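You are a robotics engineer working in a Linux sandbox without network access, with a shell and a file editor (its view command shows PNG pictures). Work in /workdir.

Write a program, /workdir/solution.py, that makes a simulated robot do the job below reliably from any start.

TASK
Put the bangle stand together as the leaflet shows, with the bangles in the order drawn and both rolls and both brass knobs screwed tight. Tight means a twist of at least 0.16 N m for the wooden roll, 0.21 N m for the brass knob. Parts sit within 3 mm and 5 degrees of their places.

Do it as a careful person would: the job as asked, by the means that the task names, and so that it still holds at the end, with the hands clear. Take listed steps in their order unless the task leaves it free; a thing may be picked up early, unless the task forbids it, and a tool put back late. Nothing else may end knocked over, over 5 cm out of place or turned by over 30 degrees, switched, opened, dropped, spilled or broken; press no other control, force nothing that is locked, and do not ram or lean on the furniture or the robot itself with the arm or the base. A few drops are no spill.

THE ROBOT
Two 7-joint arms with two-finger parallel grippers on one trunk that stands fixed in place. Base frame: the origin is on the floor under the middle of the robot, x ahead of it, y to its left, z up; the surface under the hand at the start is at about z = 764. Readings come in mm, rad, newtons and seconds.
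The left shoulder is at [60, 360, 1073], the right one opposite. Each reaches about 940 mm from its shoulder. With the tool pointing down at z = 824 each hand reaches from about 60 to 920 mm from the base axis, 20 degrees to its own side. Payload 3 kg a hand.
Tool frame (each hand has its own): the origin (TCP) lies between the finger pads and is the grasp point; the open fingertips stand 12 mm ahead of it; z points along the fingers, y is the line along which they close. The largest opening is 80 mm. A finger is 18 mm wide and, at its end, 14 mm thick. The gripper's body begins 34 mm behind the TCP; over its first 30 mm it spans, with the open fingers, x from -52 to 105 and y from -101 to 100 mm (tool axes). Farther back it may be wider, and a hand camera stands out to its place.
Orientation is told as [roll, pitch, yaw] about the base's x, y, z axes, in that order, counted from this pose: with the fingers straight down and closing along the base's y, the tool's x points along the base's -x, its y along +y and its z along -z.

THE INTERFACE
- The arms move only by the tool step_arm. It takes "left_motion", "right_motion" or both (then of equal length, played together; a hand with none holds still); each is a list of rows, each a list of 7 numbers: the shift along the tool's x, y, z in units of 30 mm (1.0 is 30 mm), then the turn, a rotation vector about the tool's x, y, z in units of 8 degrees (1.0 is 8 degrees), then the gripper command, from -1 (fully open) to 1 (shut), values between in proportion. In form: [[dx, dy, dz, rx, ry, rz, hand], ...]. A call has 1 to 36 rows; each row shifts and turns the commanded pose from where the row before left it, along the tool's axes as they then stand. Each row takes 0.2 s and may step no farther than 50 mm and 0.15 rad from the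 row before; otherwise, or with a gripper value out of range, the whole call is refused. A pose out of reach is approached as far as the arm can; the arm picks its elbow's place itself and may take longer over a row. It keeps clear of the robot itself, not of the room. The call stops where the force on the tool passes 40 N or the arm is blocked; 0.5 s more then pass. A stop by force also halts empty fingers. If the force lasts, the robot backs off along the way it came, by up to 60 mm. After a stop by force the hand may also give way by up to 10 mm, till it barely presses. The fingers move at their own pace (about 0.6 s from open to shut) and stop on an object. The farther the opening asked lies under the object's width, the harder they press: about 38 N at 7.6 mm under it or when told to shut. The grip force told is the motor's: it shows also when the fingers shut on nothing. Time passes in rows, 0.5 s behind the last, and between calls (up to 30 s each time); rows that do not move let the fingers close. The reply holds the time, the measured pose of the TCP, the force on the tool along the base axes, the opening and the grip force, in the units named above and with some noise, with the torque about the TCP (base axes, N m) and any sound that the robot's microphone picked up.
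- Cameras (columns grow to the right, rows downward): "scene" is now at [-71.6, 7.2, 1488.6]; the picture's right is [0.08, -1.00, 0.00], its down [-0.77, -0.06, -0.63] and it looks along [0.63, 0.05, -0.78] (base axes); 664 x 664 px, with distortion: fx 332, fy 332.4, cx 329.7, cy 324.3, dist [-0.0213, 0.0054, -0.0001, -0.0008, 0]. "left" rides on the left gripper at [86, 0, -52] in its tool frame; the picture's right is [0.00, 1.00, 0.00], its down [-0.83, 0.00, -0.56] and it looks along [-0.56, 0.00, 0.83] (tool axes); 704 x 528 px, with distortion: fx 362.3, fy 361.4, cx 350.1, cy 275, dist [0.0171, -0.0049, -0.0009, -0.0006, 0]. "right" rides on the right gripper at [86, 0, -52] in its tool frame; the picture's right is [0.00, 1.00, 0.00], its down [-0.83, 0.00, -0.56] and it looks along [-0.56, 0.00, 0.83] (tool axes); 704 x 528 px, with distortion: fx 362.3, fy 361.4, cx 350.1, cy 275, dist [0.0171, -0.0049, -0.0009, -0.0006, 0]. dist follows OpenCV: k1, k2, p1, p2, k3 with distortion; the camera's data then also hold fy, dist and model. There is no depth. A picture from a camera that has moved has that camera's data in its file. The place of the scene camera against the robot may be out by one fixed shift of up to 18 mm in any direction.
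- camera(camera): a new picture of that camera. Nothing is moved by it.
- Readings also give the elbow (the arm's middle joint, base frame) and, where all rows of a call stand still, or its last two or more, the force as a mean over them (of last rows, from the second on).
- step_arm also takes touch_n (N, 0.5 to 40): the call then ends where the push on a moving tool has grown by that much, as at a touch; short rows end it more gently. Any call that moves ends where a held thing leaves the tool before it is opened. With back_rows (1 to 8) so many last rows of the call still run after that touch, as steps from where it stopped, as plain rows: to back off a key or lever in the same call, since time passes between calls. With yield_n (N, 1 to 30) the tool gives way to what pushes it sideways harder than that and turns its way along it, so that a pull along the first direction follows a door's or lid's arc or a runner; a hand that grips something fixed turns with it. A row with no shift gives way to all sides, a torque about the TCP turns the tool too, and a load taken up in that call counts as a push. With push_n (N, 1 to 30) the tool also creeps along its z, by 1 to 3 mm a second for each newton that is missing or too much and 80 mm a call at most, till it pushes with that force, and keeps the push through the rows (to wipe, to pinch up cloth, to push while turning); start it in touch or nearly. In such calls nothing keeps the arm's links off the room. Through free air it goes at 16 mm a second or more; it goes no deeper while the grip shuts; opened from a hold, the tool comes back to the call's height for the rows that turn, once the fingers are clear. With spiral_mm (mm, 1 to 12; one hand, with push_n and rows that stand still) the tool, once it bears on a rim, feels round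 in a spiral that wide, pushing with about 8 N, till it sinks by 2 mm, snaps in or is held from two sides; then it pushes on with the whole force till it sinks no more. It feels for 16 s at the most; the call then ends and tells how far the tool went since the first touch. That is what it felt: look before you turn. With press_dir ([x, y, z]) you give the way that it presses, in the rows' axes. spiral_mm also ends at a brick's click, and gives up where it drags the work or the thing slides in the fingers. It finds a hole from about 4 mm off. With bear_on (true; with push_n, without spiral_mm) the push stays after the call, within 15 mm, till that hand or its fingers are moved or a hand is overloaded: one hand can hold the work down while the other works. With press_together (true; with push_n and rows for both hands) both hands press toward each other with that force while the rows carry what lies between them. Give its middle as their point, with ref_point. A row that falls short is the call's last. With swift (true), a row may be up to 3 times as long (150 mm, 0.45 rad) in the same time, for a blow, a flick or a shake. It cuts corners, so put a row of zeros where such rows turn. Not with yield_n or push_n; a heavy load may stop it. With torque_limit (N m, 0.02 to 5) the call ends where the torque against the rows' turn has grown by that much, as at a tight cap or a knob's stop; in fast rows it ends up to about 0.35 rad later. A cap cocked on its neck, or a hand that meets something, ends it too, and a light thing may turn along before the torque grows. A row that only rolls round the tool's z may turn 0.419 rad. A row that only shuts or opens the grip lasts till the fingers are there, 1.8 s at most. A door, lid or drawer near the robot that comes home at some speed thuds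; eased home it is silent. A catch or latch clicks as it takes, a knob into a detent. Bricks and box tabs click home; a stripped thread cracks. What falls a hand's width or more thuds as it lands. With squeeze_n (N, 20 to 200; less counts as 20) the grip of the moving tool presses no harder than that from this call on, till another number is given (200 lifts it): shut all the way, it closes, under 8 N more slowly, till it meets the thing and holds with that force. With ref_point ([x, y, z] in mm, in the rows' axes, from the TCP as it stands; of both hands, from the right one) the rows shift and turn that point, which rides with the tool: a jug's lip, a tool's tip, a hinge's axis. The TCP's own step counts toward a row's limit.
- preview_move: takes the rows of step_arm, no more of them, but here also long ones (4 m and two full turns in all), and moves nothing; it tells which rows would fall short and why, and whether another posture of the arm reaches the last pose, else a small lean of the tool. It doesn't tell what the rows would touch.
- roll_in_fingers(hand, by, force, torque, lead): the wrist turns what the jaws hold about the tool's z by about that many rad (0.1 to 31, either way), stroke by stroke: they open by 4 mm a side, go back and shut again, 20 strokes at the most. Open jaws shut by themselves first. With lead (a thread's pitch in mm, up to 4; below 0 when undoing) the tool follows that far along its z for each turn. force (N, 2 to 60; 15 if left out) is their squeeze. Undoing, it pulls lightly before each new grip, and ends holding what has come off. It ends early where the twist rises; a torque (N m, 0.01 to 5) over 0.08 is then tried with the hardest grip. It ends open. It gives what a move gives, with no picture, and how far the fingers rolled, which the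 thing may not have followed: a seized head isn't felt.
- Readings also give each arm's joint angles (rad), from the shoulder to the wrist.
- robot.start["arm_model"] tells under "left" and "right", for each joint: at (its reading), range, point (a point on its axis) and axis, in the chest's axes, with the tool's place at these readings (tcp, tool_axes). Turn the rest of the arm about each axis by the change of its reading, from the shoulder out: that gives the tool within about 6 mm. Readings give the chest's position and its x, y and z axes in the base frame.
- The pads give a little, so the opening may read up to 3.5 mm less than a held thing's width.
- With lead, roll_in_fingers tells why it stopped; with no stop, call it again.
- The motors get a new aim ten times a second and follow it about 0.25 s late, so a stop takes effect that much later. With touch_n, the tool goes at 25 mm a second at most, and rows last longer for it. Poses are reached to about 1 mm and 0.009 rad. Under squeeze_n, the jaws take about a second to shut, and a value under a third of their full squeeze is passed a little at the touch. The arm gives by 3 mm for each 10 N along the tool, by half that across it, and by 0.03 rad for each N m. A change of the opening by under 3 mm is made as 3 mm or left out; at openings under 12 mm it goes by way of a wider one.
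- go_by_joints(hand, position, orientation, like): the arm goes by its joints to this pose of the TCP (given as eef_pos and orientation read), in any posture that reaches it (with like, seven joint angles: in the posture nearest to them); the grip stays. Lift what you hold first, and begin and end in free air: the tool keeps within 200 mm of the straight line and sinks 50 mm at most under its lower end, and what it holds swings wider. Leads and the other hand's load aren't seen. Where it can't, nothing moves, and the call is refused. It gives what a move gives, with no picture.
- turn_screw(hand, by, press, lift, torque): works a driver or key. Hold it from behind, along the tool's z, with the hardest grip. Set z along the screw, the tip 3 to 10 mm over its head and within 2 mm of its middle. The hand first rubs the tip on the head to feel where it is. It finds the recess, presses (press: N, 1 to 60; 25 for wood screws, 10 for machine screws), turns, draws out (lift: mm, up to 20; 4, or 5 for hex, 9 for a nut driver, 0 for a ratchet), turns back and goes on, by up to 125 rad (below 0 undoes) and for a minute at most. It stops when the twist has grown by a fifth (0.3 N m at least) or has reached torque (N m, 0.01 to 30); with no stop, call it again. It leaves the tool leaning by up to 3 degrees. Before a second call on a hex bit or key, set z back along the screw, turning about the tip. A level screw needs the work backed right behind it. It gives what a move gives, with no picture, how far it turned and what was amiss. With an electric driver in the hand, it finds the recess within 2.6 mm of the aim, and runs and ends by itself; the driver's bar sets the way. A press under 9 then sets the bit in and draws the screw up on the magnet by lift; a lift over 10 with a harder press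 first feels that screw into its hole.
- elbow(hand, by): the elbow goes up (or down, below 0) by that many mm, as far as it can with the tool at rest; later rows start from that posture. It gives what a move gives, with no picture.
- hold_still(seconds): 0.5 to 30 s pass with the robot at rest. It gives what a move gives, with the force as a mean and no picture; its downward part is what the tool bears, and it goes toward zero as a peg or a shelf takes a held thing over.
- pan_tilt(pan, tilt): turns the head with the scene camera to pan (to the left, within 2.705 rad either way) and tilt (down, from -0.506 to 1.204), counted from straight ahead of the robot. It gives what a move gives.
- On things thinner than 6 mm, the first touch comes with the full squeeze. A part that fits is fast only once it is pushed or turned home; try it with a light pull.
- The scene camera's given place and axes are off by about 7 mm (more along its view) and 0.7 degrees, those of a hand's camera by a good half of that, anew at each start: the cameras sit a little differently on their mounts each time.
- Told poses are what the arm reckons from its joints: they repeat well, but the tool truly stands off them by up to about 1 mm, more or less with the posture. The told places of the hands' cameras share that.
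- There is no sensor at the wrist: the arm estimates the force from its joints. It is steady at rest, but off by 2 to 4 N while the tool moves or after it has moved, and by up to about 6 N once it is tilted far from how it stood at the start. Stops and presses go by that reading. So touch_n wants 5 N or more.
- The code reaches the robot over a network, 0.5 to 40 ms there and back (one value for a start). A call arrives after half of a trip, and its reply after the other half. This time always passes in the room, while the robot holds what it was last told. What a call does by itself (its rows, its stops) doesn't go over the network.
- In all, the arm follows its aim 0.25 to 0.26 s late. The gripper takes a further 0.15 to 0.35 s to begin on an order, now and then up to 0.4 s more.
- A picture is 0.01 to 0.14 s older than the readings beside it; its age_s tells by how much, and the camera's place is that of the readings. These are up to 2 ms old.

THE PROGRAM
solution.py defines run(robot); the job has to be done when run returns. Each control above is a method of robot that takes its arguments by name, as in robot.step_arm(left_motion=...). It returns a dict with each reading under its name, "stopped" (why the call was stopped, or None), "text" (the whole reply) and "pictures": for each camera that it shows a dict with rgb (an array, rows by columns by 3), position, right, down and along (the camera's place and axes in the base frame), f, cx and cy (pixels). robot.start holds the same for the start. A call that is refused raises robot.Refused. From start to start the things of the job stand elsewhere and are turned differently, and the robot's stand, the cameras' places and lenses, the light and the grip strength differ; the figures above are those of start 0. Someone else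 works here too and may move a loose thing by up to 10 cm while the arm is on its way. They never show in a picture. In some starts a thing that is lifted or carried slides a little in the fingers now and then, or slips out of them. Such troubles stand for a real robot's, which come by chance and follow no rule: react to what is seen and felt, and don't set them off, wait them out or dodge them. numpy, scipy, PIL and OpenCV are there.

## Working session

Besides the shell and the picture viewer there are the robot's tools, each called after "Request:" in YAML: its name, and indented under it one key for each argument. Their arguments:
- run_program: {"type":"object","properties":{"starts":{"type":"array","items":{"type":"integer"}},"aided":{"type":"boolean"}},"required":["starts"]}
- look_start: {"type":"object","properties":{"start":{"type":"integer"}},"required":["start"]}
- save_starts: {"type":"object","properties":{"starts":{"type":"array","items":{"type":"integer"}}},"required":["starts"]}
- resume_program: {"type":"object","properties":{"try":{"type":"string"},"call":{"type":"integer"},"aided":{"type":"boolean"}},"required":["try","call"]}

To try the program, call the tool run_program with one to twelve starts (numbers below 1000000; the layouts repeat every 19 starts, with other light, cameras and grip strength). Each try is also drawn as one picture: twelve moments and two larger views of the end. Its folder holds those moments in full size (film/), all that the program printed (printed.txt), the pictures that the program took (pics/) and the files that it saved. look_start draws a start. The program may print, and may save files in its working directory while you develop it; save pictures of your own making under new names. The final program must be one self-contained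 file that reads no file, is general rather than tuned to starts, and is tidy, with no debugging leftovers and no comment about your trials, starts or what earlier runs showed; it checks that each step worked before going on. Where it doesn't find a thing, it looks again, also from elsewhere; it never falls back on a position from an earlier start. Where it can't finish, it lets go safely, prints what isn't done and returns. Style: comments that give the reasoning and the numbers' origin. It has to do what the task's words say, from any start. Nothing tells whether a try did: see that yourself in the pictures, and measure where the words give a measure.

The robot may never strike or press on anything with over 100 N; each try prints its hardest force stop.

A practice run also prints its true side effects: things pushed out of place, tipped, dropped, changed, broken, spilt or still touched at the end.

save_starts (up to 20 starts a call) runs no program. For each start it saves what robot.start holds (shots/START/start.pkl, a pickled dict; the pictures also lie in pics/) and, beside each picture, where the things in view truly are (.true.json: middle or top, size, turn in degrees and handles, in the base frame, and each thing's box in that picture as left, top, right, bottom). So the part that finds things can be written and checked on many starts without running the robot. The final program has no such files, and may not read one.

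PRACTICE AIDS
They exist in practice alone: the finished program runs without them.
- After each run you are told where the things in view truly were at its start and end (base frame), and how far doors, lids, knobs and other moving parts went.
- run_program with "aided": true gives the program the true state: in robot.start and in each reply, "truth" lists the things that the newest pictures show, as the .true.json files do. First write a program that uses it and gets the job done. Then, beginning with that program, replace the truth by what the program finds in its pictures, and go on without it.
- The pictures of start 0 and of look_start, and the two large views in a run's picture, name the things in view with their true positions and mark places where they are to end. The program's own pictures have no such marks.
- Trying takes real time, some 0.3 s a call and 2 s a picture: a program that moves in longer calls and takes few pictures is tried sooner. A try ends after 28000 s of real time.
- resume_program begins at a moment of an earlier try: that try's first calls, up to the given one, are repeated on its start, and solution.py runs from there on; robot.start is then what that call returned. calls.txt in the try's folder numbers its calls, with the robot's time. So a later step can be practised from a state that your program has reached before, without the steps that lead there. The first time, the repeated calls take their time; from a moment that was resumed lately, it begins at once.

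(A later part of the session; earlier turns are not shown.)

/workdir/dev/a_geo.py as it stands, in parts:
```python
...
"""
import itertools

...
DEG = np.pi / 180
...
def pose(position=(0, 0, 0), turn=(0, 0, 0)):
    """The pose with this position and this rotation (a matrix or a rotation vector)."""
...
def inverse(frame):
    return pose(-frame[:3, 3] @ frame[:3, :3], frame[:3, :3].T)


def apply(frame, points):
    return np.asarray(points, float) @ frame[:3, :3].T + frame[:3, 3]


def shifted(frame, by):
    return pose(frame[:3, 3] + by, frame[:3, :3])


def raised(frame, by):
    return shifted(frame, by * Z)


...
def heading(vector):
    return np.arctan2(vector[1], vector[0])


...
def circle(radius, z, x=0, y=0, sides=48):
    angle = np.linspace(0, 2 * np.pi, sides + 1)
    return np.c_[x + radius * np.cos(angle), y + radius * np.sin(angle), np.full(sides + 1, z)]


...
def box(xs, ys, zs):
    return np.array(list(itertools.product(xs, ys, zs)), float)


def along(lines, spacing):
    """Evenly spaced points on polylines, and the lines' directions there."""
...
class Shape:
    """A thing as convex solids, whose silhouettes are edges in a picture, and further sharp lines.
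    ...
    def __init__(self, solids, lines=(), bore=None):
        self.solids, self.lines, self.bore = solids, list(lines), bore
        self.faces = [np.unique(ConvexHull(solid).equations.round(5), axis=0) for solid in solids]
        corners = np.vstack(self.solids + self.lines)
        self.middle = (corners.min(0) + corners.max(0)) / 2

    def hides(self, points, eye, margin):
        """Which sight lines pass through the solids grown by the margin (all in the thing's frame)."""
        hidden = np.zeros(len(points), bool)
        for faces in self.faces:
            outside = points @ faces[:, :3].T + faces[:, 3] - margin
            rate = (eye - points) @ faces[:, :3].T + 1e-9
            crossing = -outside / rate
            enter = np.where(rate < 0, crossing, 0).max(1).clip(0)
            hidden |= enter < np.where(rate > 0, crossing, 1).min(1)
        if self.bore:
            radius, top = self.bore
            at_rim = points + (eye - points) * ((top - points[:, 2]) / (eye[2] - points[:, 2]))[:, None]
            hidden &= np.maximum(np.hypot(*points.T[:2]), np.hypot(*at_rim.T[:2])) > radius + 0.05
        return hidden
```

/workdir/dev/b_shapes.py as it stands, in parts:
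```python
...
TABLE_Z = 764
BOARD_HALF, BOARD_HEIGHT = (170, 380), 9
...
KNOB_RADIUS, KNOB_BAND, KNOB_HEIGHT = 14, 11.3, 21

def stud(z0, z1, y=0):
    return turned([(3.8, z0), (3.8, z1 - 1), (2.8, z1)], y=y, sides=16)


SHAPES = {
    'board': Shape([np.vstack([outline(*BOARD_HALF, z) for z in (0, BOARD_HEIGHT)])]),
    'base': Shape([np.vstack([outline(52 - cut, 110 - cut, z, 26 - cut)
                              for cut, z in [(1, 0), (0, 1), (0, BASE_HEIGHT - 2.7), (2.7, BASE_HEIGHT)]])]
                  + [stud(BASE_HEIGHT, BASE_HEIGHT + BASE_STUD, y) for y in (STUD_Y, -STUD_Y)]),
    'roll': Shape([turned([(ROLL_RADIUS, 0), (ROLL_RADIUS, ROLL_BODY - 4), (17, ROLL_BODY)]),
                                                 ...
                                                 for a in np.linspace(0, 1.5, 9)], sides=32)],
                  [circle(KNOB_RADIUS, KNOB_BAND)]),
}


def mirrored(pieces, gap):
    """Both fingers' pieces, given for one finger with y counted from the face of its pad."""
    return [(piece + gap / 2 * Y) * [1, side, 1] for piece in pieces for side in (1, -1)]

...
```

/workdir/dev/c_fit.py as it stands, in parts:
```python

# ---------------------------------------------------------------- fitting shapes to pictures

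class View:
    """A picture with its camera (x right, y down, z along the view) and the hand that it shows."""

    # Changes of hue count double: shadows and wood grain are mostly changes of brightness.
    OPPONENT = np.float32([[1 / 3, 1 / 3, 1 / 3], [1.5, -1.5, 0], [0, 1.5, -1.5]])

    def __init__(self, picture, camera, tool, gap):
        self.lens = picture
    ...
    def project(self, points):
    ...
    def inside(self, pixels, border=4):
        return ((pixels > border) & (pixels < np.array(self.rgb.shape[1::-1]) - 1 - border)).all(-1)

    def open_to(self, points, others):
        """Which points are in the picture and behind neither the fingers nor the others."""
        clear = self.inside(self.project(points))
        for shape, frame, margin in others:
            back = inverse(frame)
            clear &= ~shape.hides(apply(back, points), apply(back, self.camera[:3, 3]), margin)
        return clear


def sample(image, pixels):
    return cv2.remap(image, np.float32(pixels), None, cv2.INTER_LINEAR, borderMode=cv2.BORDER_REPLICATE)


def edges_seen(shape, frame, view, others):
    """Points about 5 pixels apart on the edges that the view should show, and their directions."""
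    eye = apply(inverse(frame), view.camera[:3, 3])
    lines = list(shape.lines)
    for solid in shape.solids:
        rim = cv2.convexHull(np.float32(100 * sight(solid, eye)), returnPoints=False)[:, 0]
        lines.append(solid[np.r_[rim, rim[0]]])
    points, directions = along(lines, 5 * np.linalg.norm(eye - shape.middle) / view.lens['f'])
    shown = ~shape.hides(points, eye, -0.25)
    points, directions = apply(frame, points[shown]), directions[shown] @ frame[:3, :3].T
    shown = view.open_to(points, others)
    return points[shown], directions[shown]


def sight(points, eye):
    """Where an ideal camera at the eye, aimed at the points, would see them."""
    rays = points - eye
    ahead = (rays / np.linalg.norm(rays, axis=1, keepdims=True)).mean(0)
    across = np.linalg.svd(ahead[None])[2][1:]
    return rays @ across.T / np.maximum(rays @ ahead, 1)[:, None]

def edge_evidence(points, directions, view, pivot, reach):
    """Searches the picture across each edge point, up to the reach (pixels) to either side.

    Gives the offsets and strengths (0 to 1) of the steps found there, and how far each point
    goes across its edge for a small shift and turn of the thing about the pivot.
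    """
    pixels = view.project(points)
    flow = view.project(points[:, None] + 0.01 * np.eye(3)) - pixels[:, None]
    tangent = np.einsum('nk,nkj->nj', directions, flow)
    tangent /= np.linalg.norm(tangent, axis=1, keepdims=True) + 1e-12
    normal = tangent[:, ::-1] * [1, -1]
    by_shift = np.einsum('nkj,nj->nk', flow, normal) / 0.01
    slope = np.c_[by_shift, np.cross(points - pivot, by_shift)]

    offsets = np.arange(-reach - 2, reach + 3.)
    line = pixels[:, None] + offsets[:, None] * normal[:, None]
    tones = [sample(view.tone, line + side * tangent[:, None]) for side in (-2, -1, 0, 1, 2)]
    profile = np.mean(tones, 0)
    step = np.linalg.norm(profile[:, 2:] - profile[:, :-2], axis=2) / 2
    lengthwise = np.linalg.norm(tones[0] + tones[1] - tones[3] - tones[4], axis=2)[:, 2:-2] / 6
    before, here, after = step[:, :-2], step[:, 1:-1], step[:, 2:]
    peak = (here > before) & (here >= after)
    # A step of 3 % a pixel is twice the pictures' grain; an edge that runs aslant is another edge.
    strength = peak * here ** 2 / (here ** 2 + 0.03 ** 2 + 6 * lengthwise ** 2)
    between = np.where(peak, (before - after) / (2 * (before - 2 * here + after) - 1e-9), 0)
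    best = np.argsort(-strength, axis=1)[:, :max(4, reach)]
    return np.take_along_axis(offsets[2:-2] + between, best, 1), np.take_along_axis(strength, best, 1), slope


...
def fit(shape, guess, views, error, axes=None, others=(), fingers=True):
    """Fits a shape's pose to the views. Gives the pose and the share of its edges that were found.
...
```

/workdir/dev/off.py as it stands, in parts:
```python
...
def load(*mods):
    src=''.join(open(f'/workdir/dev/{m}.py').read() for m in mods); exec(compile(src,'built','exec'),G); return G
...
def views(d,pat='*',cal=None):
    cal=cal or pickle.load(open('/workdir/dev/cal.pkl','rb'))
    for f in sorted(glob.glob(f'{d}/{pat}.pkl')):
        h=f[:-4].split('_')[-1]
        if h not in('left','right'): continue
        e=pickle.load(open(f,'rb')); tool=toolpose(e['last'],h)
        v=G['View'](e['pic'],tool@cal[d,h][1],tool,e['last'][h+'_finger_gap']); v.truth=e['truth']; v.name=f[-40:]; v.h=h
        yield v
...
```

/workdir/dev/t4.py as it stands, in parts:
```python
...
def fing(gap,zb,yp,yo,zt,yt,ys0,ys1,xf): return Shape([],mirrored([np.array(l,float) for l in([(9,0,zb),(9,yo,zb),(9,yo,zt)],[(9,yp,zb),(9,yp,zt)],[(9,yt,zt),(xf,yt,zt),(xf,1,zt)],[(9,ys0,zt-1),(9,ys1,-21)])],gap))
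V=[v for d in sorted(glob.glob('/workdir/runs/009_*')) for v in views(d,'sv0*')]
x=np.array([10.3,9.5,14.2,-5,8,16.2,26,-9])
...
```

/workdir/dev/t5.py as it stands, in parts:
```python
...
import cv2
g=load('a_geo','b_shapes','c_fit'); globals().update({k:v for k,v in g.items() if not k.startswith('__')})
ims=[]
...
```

View /workdir/v/m.png

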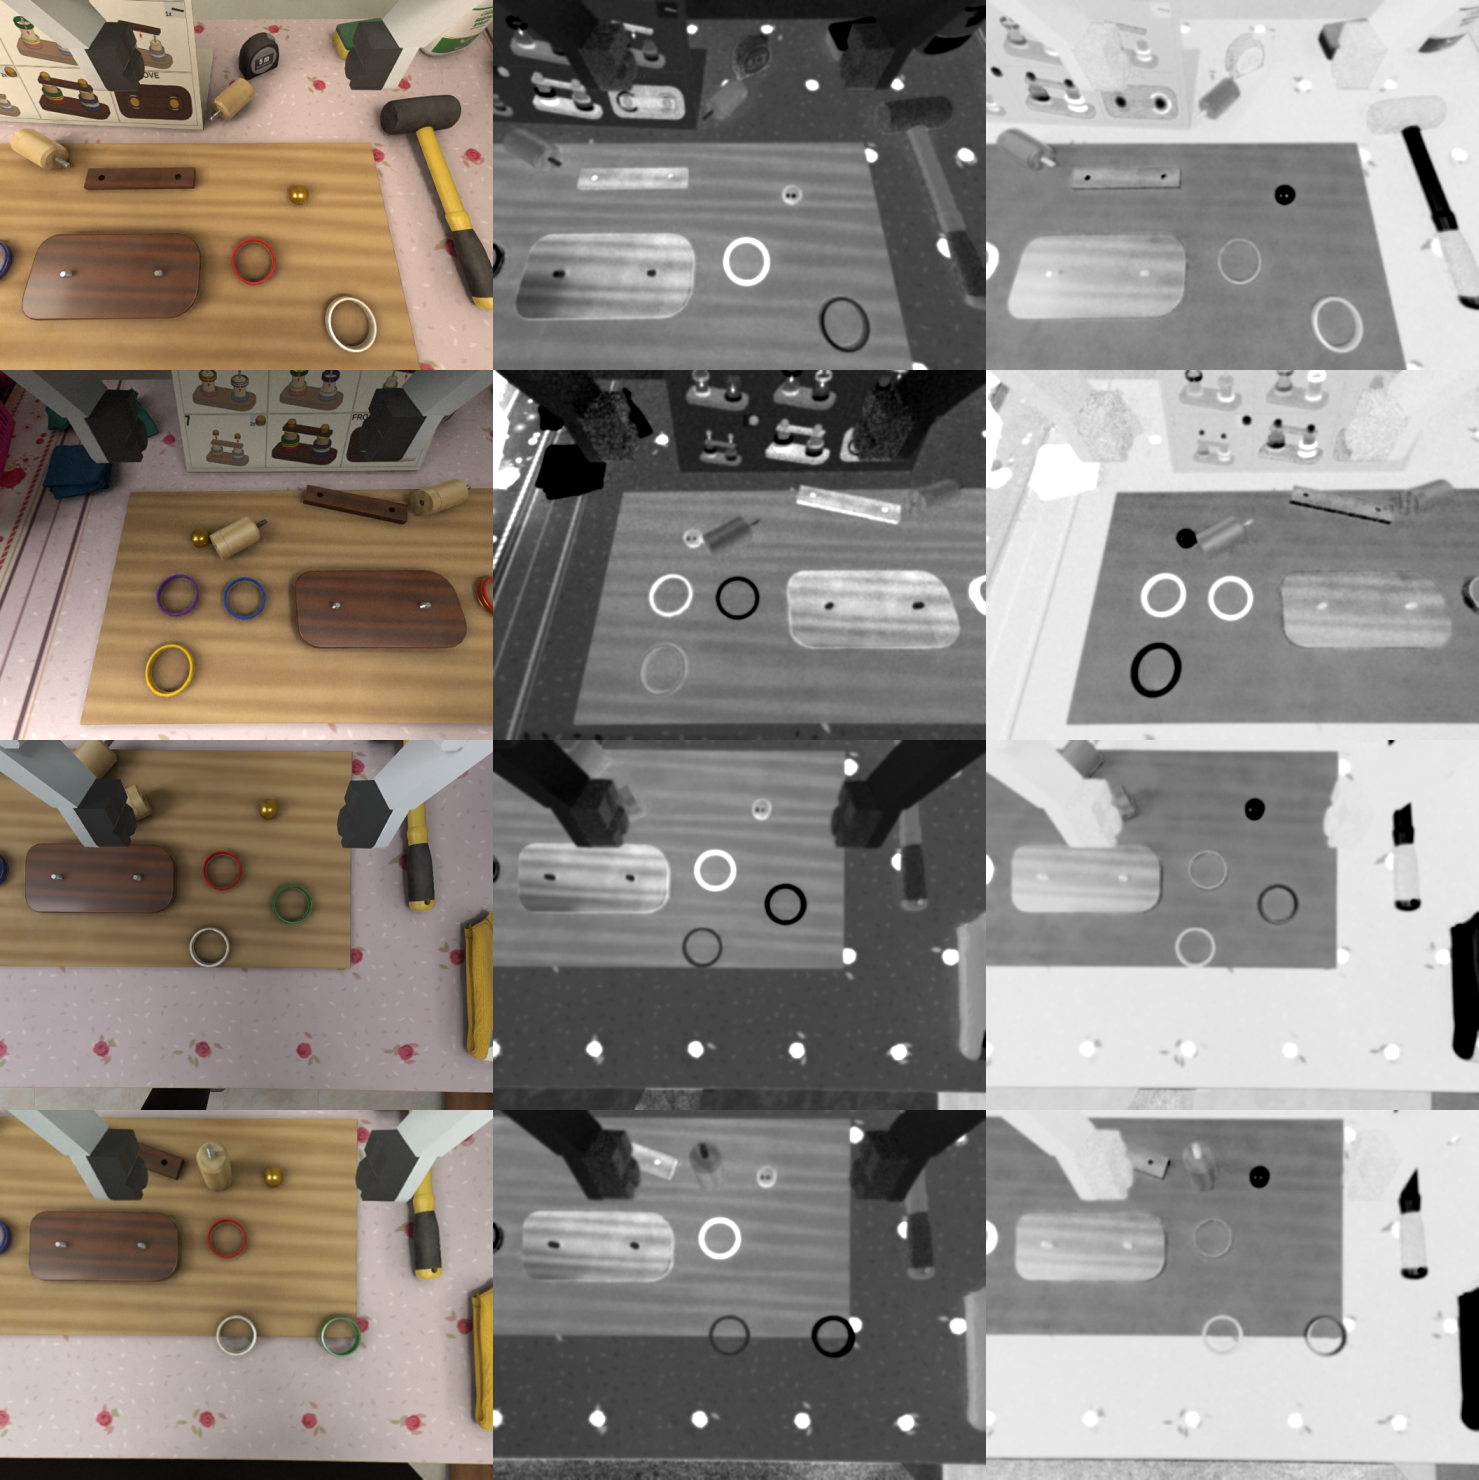

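```bash
cd /workdir/dev; cat > t6.py <<'E'
from off import *
import cv2
g=load('a_geo','b_shapes','c_fit'); globals().update({k:v for k,v in g.items() if not k.startswith('__')})
acc=0;n=0
for d in sorted(glob.glob('/workdir/runs/009_*')):
    for v in views(d,'*'):
        t=[t for t in v.truth if t['name'].endswith('leaflet')]
        if not t or v.tool[2,3]<930: continue
        t=t[0]; T=pose([*t['centre'][:2],764],Z*(t['yaw']+90)*DEG)@pose([-96.5,0,1],Y*27*DEG)
        yy,zz=np.meshgrid(np.arange(230,-230,-.6),np.arange(320,-20,-.6)); Pt=apply(T,np.stack([yy*0,yy,zz],-1))
        ok=v.open_to(Pt[::4,::4].reshape(-1,3),[(v.fingers,v.tool,2)]).reshape(Pt[::4,::4].shape[:2]); ok=cv2.resize(np.float32(ok),Pt.shape[1::-1])[...,None]
        acc=acc+sample(v.rgb,v.project(Pt))*ok; n=n+ok
im=np.uint8(acc/(n+1e-3))[:,:,::-1].copy()
for y in range(-200,201,50): cv2.putText(im,str(y),(int((230-y)/.6),560),0,.4,(0,0,255)); cv2.line(im,(int((230-y)/.6),545),(int((230-y)/.6),566),(0,0,255))
for z in range(0,301,50): cv2.putText(im,str(z),(0,int((320-z)/.6)),0,.4,(0,0,255)); cv2.line(im,(0,int((320-z)/.6)),(30,int((320-z)/.6)),(0,0,255))
d='/workdir/runs/009_start100'; acc=0;n=0
xx,yy=np.meshgrid(np.arange(1120,270,-1.5),np.arange(560,-590,-1.5),indexing='ij'); Pt=np.stack([xx,yy,xx*0+768],-1)
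for v in views(d,'sv*'):
    ok=v.open_to(Pt[::3,::3].reshape(-1,3),[(v.fingers,v.tool,2)]).reshape(Pt[::3,::3].shape[:2]); ok=cv2.resize(np.float32(ok),Pt.shape[1::-1])[...,None]
    acc=acc+sample(v.rgb,v.project(Pt))*ok; n=n+ok
m=np.uint8(acc/(n+1e-3))[:,:,::-1]
print(im.shape,m.shape); cv2.imwrite('/workdir/v/m.png',np.hstack([im[:567],m[:567]]))
E
python t6.py
```

```text
(567, 767, 3) (567, 767, 3)
```

View /workdir/v/m.png

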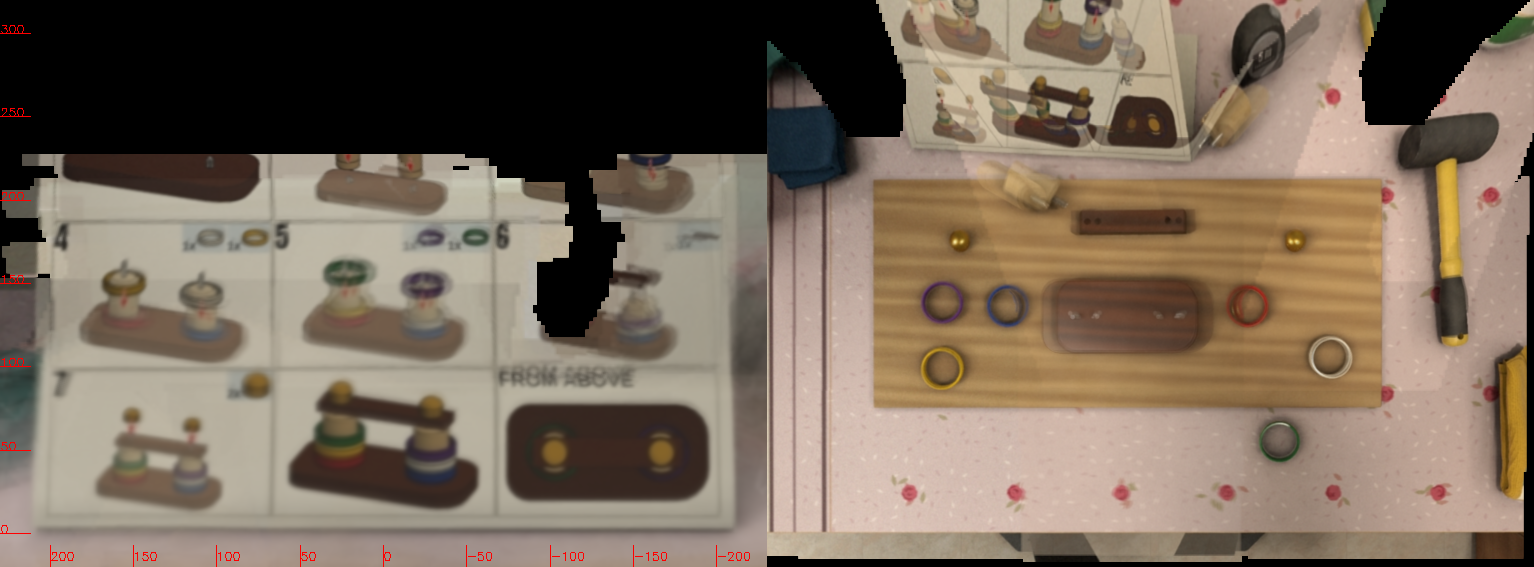

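```bash
cd /workdir/dev; python - <<'E'
s=open('a_geo.py').read()
s=s.replace('''        corners = np.vstack(self.solids + self.lines)
        self.middle = (corners.min(0) + corners.max(0)) / 2
''','''        self.corners = np.vstack(self.solids + self.lines)
        self.middle = (self.corners.min(0) + self.corners.max(0)) / 2
''')
s=s.replace('''    def hides(self''','''    def edges(self, eye, spacing):
        """Points on the edges that an eye sees, and the edges' directions (all in the thing's frame)."""
        lines = list(self.lines)
        for solid in self.solids:
            rays = solid - eye
            ahead = (rays / np.linalg.norm(rays, axis=1, keepdims=True)).mean(0)
            flat = rays @ np.linalg.svd(ahead[None])[2][1:].T / np.maximum(rays @ ahead, 1)[:, None]
            rim = cv2.convexHull(np.float32(100 * flat), returnPoints=False)[:, 0]
            lines.append(solid[np.r_[rim, rim[0]]])
        points, directions = along(lines, spacing)
        shown = ~self.hides(points, eye, -0.25)
        return points[shown], directions[shown]

    def hides(self''')
open('a_geo.py','w').write(s)
s=open('c_fit.py').read()
a=s.index('def edges_seen'); b=s.index('def edge_evidence')
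s=s[:a]+'''def edges_seen(shape, frame, view, others):
    """Points about 5 pixels apart on the edges that the view should show, and their directions."""
    eye = apply(inverse(frame), view.camera[:3, 3])
    points, directions = shape.edges(eye, 5 * np.linalg.norm(eye - shape.middle) / view.lens['f'])
    points, directions = apply(frame, points), directions @ frame[:3, :3].T
    shown = view.open_to(points, others)
    return points[shown], directions[shown]


'''+s[b:]
s=s.replace('''        return clear

''','''        return clear

    def from_above(self, image):
        """The image laid on the table's map, and where on the map it shows the table."""
        pixels = self.project(MAP_POINTS)
        shown = np.ones(self.rgb.shape[:2], np.float32)
        for solid in self.fingers.solids:
            cv2.fillConvexPoly(shown, cv2.convexHull(np.int32(self.project(apply(self.tool, solid)))), 0)
        shown = cv2.erode(shown, np.ones((13, 13)))
        ahead = (MAP_POINTS - self.camera[:3, 3]) @ self.camera[:3, 2] > 0
        # Blur first, as a cell of the map covers several pixels of a close picture.
        blur = 0.4 * CELL * self.lens['f'] / (self.camera[2, 3] - TABLE_Z)
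        return (sample(cv2.GaussianBlur(image, (0, 0), blur), pixels),
                ahead & self.inside(pixels) & (sample(shown, pixels) > 0.5))

    @functools.cached_property
    def grain(self):
        """For each cell of the map: cosine and sine of twice an edge's direction, and 1 if it is seen."""
        tone, shown = self.from_above(self.tone)
        dx, dy = np.gradient(tone, axis=(0, 1))
        energy = (dx * dx + dy * dy).sum(2) + 0.04 ** 2
        field = np.dstack([(dy * dy - dx * dx).sum(2) / energy, -2 * (dx * dy).sum(2) / energy, np.ones_like(energy)])
        field[[0, -1]] = field[:, [0, -1]] = 0
        return np.float32(cv2.GaussianBlur(field * shown[..., None], (0, 0), 1.0))

''')
s=s.replace('''# ---------------------------------------------------------------- fitting shapes to pictures
''','''# ---------------------------------------------------------------- fitting shapes to pictures

# A map of all of the table that the arms reach.
CELL = 2
MAP_CORNER = np.array([140, -720])
MAP_POINTS = np.dstack([*np.mgrid[MAP_CORNER[0]:1200:CELL, MAP_CORNER[1]:720:CELL],
                        np.full((530, 720), TABLE_Z)]).astype(np.float32)

''')
s+='''

def likely_poses(shape, stances, views, low, high, count):
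    """Slides the shape over the table between two corners, in each stance, and gives the best places."""
    step, tile = 4, 40
    xs, ys = np.arange(low[0], high[0], step), np.arange(low[1], high[1], step)
    sums = np.zeros((len(stances), len(xs), len(ys), 2), np.float32)
    for view, i, j in itertools.product(views, range(0, len(xs), tile), range(0, len(ys), tile)):
        # Within one tile the camera sees nearly the same edges of the shape.
        eye, x, y = view.camera[:3, 3], xs[i:i + tile], ys[j:j + tile]
        centre = np.array([x.mean(), y.mean(), TABLE_Z + BOARD_HEIGHT / 2])
        if not view.inside(view.project(centre), -150):
            continue
        for total, stance in zip(sums, stances):
            frame = shifted(stance, centre)
            points, directions = shape.edges(apply(inverse(frame), eye), np.ptp(shape.corners, axis=0).max() / 10)
            rays, directions = apply(frame, points) - eye, directions @ frame[:3, :3].T
            rays, directions = rays[rays[:, 2] < -30], directions[rays[:, 2] < -30]
            angle = 2 * heading((directions - rays * directions[:, 2:] / rays[:, 2:]).T)
            stretch = (TABLE_Z - eye[2]) / rays[:, 2:]
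            rows, columns = [np.int32((eye[k] + (rays[:, k, None] + line - centre[k]) * stretch - MAP_CORNER[k]) / CELL
                                      + 0.5).clip(0, MAP_POINTS.shape[k] - 1) for k, line in enumerate((x, y))]
            met = view.grain.reshape(-1, 3).take(rows[:, :, None] * MAP_POINTS.shape[1] + columns[:, None], axis=0)
            weights = np.zeros((len(rays), 3, 2), np.float32)
            weights[:, 0, 0], weights[:, 1, 0], weights[:, 2, 1] = np.cos(angle), np.sin(angle), 1
            total[i:i + tile, j:j + tile] += np.tensordot(met, weights, ([0, 3], [0, 1])) / max(len(rays), 1)
    scores = sums[..., 0] / (sums[..., 1] + 0.5)
    best = scores.max(0)
    peaks = np.argwhere((best > 0.05) & (best == cv2.dilate(best, np.ones((7, 7)))))
    peaks = peaks[np.argsort(-best[tuple(peaks.T)])[:count]]
    return [shifted(stances[scores[:, i, j].argmax()], (xs[i], ys[j], 0)) for i, j in peaks]
'''
open('c_fit.py','w').write(s)
s=open('a_geo.py').read().replace('import itertools','import functools\nimport itertools'); open('a_geo.py','w').write(s)
s=open('b_shapes.py').read()
s=s.replace('''                  [circle(KNOB_RADIUS, KNOB_BAND)]),
''','''                  [circle(KNOB_RADIUS, KNOB_BAND)]),
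    # The leaflet (A3) leans back by 27 degrees; its lines are the frames of its lower pictures.
    'leaflet': Shape([apply(LEAFLET_SLANT, box((0, 2), (-210, 210), (3, 297)))],
                     [apply(LEAFLET_SLANT, line) for line in
                      [[(0, y, 10), (0, y, 187)] for y in (-200, -67, 67, 200)]
                      + [[(0, -200, z), (0, 200, z)] for z in (10, 99, 187)]]),
''').replace('''

def stud(''','''LEAFLET_SLANT = pose(Z, 27 * DEG * Y)


def stud(''')
open('b_shapes.py','w').write(s)
E
cat > t7.py <<'E'
from off import *
import cv2
g=load('a_geo','b_shapes','c_fit'); globals().update({k:v for k,v in g.items() if not k.startswith('__')})
yaws=lambda a,b,s,T=np.eye(4): [pose(turn=Z*y*DEG)@T for y in np.arange(a,b,s)]
LY=pose(21*Z,Y*np.pi/2)@pose(-33*Z)
K=[('board',yaws(-10,10,1),2),('leaflet',yaws(-20,21,2.5),3),('base',yaws(-90,90,6),3),('bar',yaws(-90,90,6),4),('bangle',yaws(0,1,1),10),('knob',yaws(0,1,1),6),('roll',yaws(0,360,15,LY),8),('roll',yaws(0,1,1),4)]
for d in sorted(glob.glob('/workdir/runs/009_*'))[int(sys.argv[1]):int(sys.argv[2])]:
    V=list(views(d,'sv*')); TT=[t for v in V for t in v.truth]; print(d)
    b=np.array([t for t in TT if t['name'].endswith('board')][0]['centre'])
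    for k,st,n in K:
        t0=time.time(); C=likely_poses(SHAPES[k],st,V,b[:2]-[330,480],b[:2]+[340,480],n); t1=time.time(); o=[]
        for T in C:
            on=abs(T[0,3]-b[0])<170 and abs(T[1,3]-b[1])<380 and k!='board'
            T=raised(T,773 if on else 764)
            F,s=fit(SHAPES[k],T,V,[3,3,1,.3,.3,4 if len(st)>1 and k not in('board','leaflet') else 1])
            c=apply(F,SHAPES[k].middle); ts=[t for t in TT if t['name'].endswith(k)]
            if k=='leaflet': c=apply(F,[96.5,0,0])
            e=min([np.linalg.norm(c[:2]-t['centre'][:2]) for t in ts]+[999])
            o.append(f"{s:.2f}/{e:.1f}" if e<20 else f"({s:.2f})")
        print('  ',k,len(st),f'{t1-t0:.1f}s {time.time()-t1:.1f}s',*o,flush=True)
E
export OMP_NUM_THREADS=1 OPENBLAS_NUM_THREADS=1; python t7.py 0 2 > /tmp/a.txt 2>&1 & python t7.py 2 4 > /tmp/b.txt 2>&1; wait; cat /tmp/a.txt /tmp/b.txt
```

```text
/workdir/runs/009_start100
   board 20 1.8s 0.1s 0.83/0.3 (0.64)
   leaflet 17 2.2s 0.5s (0.22) (0.21) (0.22)
   base 30 2.7s 0.1s 0.61/0.3 (0.24) (0.35)
   bar 30 2.8s 0.2s 0.79/0.4 (0.34) (0.42) (0.35)
   bangle 1 0.1s 0.3s 0.69/0.4 0.60/0.5 0.70/0.5 0.69/0.2 0.83/0.0 0.68/0.7 (0.20) (0.21) (0.14) (0.19)
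   knob 1 0.1s 0.2s 0.72/0.4 0.67/0.5 (0.25) (0.27) (0.22) (0.20)
   roll 24 3.3s 0.3s (0.13) 0.48/0.5 (0.21) (0.15) (0.17) 0.52/0.6 (0.21) (0.32)
   roll 1 0.1s 0.2s (0.41) (0.35) (0.38) (0.28)
/workdir/runs/009_start101
   board 20 1.6s 0.1s 0.57/0.7 (0.44)
   leaflet 17 2.2s 0.2s (0.29) (0.28) (0.28)
   base 30 2.6s 0.2s 0.49/1.4 (0.27) (0.27)
   bar 30 2.7s 0.1s 0.57/2.9 (0.44) (0.44) (0.35)
   bangle 1 0.1s 0.3s 0.54/3.4 0.50/0.9 0.68/0.9 0.64/1.0 0.54/1.2 0.74/1.1 (0.17) (0.15) (0.19) (0.16)
   knob 1 0.1s 0.2s 0.67/0.8 0.50/3.1 (0.19) (0.21) (0.30) (0.22)
   roll 24 3.6s 0.4s (0.18) (0.21) (0.18) (0.21) (0.19) (0.14) (0.16) (0.20)
   roll 1 0.2s 0.2s (0.45) (0.20) (0.33) (0.29)
/workdir/runs/009_start103
   board 20 1.7s 0.1s 0.75/0.5 (0.60)
   leaflet 17 3.6s 0.4s (0.22) (0.21) (0.23)
   base 30 3.3s 0.1s 0.63/0.8 (0.37) (0.41)
   bar 30 3.0s 0.2s 0.77/0.8 (0.47) (0.46) (0.40)
   bangle 1 0.3s 0.4s 0.68/0.7 0.73/1.1 0.65/0.4 0.68/1.0 0.61/3.4 0.71/0.6 (0.29) (0.26) (0.18) (0.00)
   knob 1 0.1s 0.1s 0.67/1.3 0.59/0.5 (0.24) (0.22) (0.28) (0.21)
   roll 24 3.6s 0.3s (0.41) (0.17) (0.23) (0.20) (0.00) (0.20) 0.52/0.4 (0.21)
   roll 1 0.2s 0.2s (0.36) (0.33) (0.26) (0.37)
/workdir/runs/009_start110
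   board 20 1.6s 0.1s 0.81/0.1 (0.64)
   leaflet 17 2.1s 0.2s 0.53/0.5 (0.25) (0.24)
   base 30 2.6s 0.2s 0.52/0.3 (0.32) (0.29)
   bar 30 3.2s 0.2s 0.66/0.4 (0.40) (0.45) (0.34)
   bangle 1 0.1s 0.3s 0.66/0.8 0.63/0.2 0.69/0.6 0.52/0.3 0.69/0.3 0.64/0.4 (0.12) (0.14) (0.24) (0.17)
   knob 1 0.1s 0.1s 0.69/0.5 0.65/0.4 (0.25) (0.24) (0.22) (0.36)
   roll 24 4.7s 0.4s (0.19) 0.50/0.6 (0.18) (0.21) (0.17) (0.23) 0.45/0.6 (0.36)
   roll 1 0.1s 0.2s (0.47) (0.24) (0.24) (0.23)
```

```bash
cd /workdir; ls; ls dev
```

```text
dev
pics
runs
shots
solution.py
start0
v
a_geo.py
b_shapes.py
c_fit.py
cal.pkl
cal1.py
cal2.py
cam.py
dims.py
dims2.py
ex1.py
ex2.py
ex3.py
ex4.py
ex5.py
ex6.py
ex7.py
ex8.py
lay.py
lib0.py
lib1.py
mont.py
off.py
sq.py
t1.py
t2.py
t3.py
t4.py
t5.py
t6.py
t7.py
```

```bash
cd /workdir/dev; cat a_geo.py; cat b_shapes.py
```

```text
"""Puts the bangle stand together: rolls, bangles, top bar, knobs.

Lengths are in mm, angles in rad unless a name says degrees. A pose is a 4 x 4 matrix.
"""
import functools
import itertools

import cv2
import numpy as np
from scipy.spatial import ConvexHull
from scipy.spatial.transform import Rotation

X, Y, Z = np.eye(3)
DEG = np.pi / 180


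# ---------------------------------------------------------------- geometry

def pose(position=(0, 0, 0), turn=(0, 0, 0)):
    """The pose with this position and this rotation (a matrix or a rotation vector)."""
    result = np.eye(4)
    turn = np.asarray(turn, float)
    result[:3, :3] = turn if turn.ndim == 2 else cv2.Rodrigues(turn)[0]
    result[:3, 3] = position
    return result


def inverse(frame):
    return pose(-frame[:3, 3] @ frame[:3, :3], frame[:3, :3].T)


def apply(frame, points):
    return np.asarray(points, float) @ frame[:3, :3].T + frame[:3, 3]


def shifted(frame, by):
    return pose(frame[:3, 3] + by, frame[:3, :3])


def raised(frame, by):
    return shifted(frame, by * Z)


def rotation_vector(frame):
    return Rotation.from_matrix(frame[:3, :3]).as_rotvec()


def heading(vector):
    return np.arctan2(vector[1], vector[0])


def wrapped(angle):
    return (angle + np.pi) % (2 * np.pi) - np.pi


def lean(frame):
    """The angle between a part's own z and the vertical."""
    return np.arccos(np.clip(frame[2, 2], -1, 1))


def apart(a, b):
    """The level distance between two poses."""
    return np.linalg.norm(a[:2, 3] - b[:2, 3])


def circle(radius, z, x=0, y=0, sides=48):
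    angle = np.linspace(0, 2 * np.pi, sides + 1)
    return np.c_[x + radius * np.cos(angle), y + radius * np.sin(angle), np.full(sides + 1, z)]


def turned(profile, x=0, y=0, sides=48):
    """The corners of a solid of revolution with the profile [(radius, z), ...]."""
    return np.vstack([circle(radius, z, x, y, sides) for radius, z in profile])


def outline(half_x, half_y, z, radius=0):
    """A closed rectangle, its corners rounded by the radius."""
    ring = circle(radius, z, sides=24)
    corners = [ring[6 * i:6 * i + (7 if radius else 1)] + [sx * (half_x - radius), sy * (half_y - radius), 0]
               for i, (sx, sy) in enumerate([(1, 1), (-1, 1), (-1, -1), (1, -1)])]
    return np.vstack(corners + [corners[0][:1]])


def box(xs, ys, zs):
    return np.array(list(itertools.product(xs, ys, zs)), float)


def along(lines, spacing):
    """Evenly spaced points on polylines, and the lines' directions there."""
    starts = np.vstack([line[:-1] for line in lines])
    steps = np.vstack([np.diff(line, axis=0) for line in lines])
    lengths = np.linalg.norm(steps, axis=1) + 1e-9
    ends = np.cumsum(lengths)
    marks = np.arange(spacing / 2, ends[-1], spacing)
    index = np.searchsorted(ends, marks)
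    directions = steps[index] / lengths[index, None]
    return starts[index] + directions * (marks - ends[index] + lengths[index])[:, None], directions


class Shape:
    """A thing as convex solids, whose silhouettes are edges in a picture, and further sharp lines.

    A ring has a bore (radius, height of its upper rim), through which one can look.
    """

    def __init__(self, solids, lines=(), bore=None):
        self.solids, self.lines, self.bore = solids, list(lines), bore
        self.faces = [np.unique(ConvexHull(solid).equations.round(5), axis=0) for solid in solids]
        self.corners = np.vstack(self.solids + self.lines)
        self.middle = (self.corners.min(0) + self.corners.max(0)) / 2

    def edges(self, eye, spacing):
        """Points on the edges that an eye sees, and the edges' directions (all in the thing's frame)."""
        lines = list(self.lines)
        for solid in self.solids:
            rays = solid - eye
            ahead = (rays / np.linalg.norm(rays, axis=1, keepdims=True)).mean(0)
            flat = rays @ np.linalg.svd(ahead[None])[2][1:].T / np.maximum(rays @ ahead, 1)[:, None]
            rim = cv2.convexHull(np.float32(100 * flat), returnPoints=False)[:, 0]
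            lines.append(solid[np.r_[rim, rim[0]]])
        points, directions = along(lines, spacing)
        shown = ~self.hides(points, eye, -0.25)
        return points[shown], directions[shown]

    def hides(self, points, eye, margin):
        """Which sight lines pass through the solids grown by the margin (all in the thing's frame)."""
        hidden = np.zeros(len(points), bool)
        for faces in self.faces:
            outside = points @ faces[:, :3].T + faces[:, 3] - margin
            rate = (eye - points) @ faces[:, :3].T + 1e-9
            crossing = -outside / rate
            enter = np.where(rate < 0, crossing, 0).max(1).clip(0)
            hidden |= enter < np.where(rate > 0, crossing, 1).min(1)
        if self.bore:
            radius, top = self.bore
            at_rim = points + (eye - points) * ((top - points[:, 2]) / (eye[2] - points[:, 2]))[:, None]
            hidden &= np.maximum(np.hypot(*points.T[:2]), np.hypot(*at_rim.T[:2])) > radius + 0.05
        return hidden


# ---------------------------------------------------------------- the kit and the hand
# All sizes were measured in close pictures. A part's frame lies in the middle of its underside,
# z up as it sits in the finished stand, y along the base or the bar.

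TABLE_Z = 764
BOARD_HALF, BOARD_HEIGHT = (170, 380), 9
BASE_HEIGHT, BASE_STUD, STUD_Y, STUD_RADIUS = 20, 12, 58, 4
ROLL_RADIUS, ROLL_BODY, ROLL_LENGTH = 21, 66, 89
BANGLE_RADIUS, BANGLE_HEIGHT = 30, 14
BAR_HALF, BAR_HEIGHT = (16, 82), 12
KNOB_RADIUS, KNOB_BAND, KNOB_HEIGHT = 14, 11.3, 21
LEAFLET_SLANT = pose(Z, 27 * DEG * Y)


def stud(z0, z1, y=0):
    return turned([(3.8, z0), (3.8, z1 - 1), (2.8, z1)], y=y, sides=16)


SHAPES = {
    'board': Shape([np.vstack([outline(*BOARD_HALF, z) for z in (0, BOARD_HEIGHT)])]),
    'base': Shape([np.vstack([outline(52 - cut, 110 - cut, z, 26 - cut)
                              for cut, z in [(1, 0), (0, 1), (0, BASE_HEIGHT - 2.7), (2.7, BASE_HEIGHT)]])]
                  + [stud(BASE_HEIGHT, BASE_HEIGHT + BASE_STUD, y) for y in (STUD_Y, -STUD_Y)]),
    'roll': Shape([turned([(ROLL_RADIUS, 0), (ROLL_RADIUS, ROLL_BODY - 4), (17, ROLL_BODY)]),
                   stud(ROLL_BODY, ROLL_LENGTH)],
                  [circle(ROLL_RADIUS, z) for z in (0, 14, ROLL_BODY - 4)] + [circle(17, ROLL_BODY), circle(5, 0)]),
    'bangle': Shape([turned([(28.4, 0), (29.3, 0.9), (29.3, BANGLE_HEIGHT - 0.9), (28.4, BANGLE_HEIGHT)])],
                    [circle(26.6, z) for z in (0.4, BANGLE_HEIGHT - 0.4)], bore=(26.6, BANGLE_HEIGHT - 0.4)),
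    'bar': Shape([np.vstack([outline(*BAR_HALF, z) for z in (0, BAR_HEIGHT)])],
                 [outline(*BAR_HALF, BAR_HEIGHT)] + [circle(4.7, BAR_HEIGHT, y=y) for y in (STUD_Y, -STUD_Y)]),
    'knob': Shape([turned([(KNOB_RADIUS, 0)] + [(KNOB_RADIUS * np.cos(a), KNOB_BAND + 10 * np.sin(a))
                                                 for a in np.linspace(0, 1.5, 9)], sides=32)],
                  [circle(KNOB_RADIUS, KNOB_BAND)]),
    # The leaflet (A3) leans back by 27 degrees; its lines are the frames of its lower pictures.
    'leaflet': Shape([apply(LEAFLET_SLANT, box((0, 2), (-210, 210), (3, 297)))],
                     [apply(LEAFLET_SLANT, line) for line in
                      [[(0, y, 10), (0, y, 187)] for y in (-200, -67, 67, 200)]
                      + [[(0, -200, z), (0, 200, z)] for z in (10, 99, 187)]]),
}


def mirrored(pieces, gap):
    """Both fingers' pieces, given for one finger with y counted from the face of its pad."""
    return [(piece + gap / 2 * Y) * [1, side, 1] for piece in pieces for side in (1, -1)]


FINGER = [box((-9, 9), (0, 14), (-8, 12)),
          np.vstack([box((-9, 9), (6, 16), (-8,)), box((-11, 11), (10, 27), (-37,))])]
```

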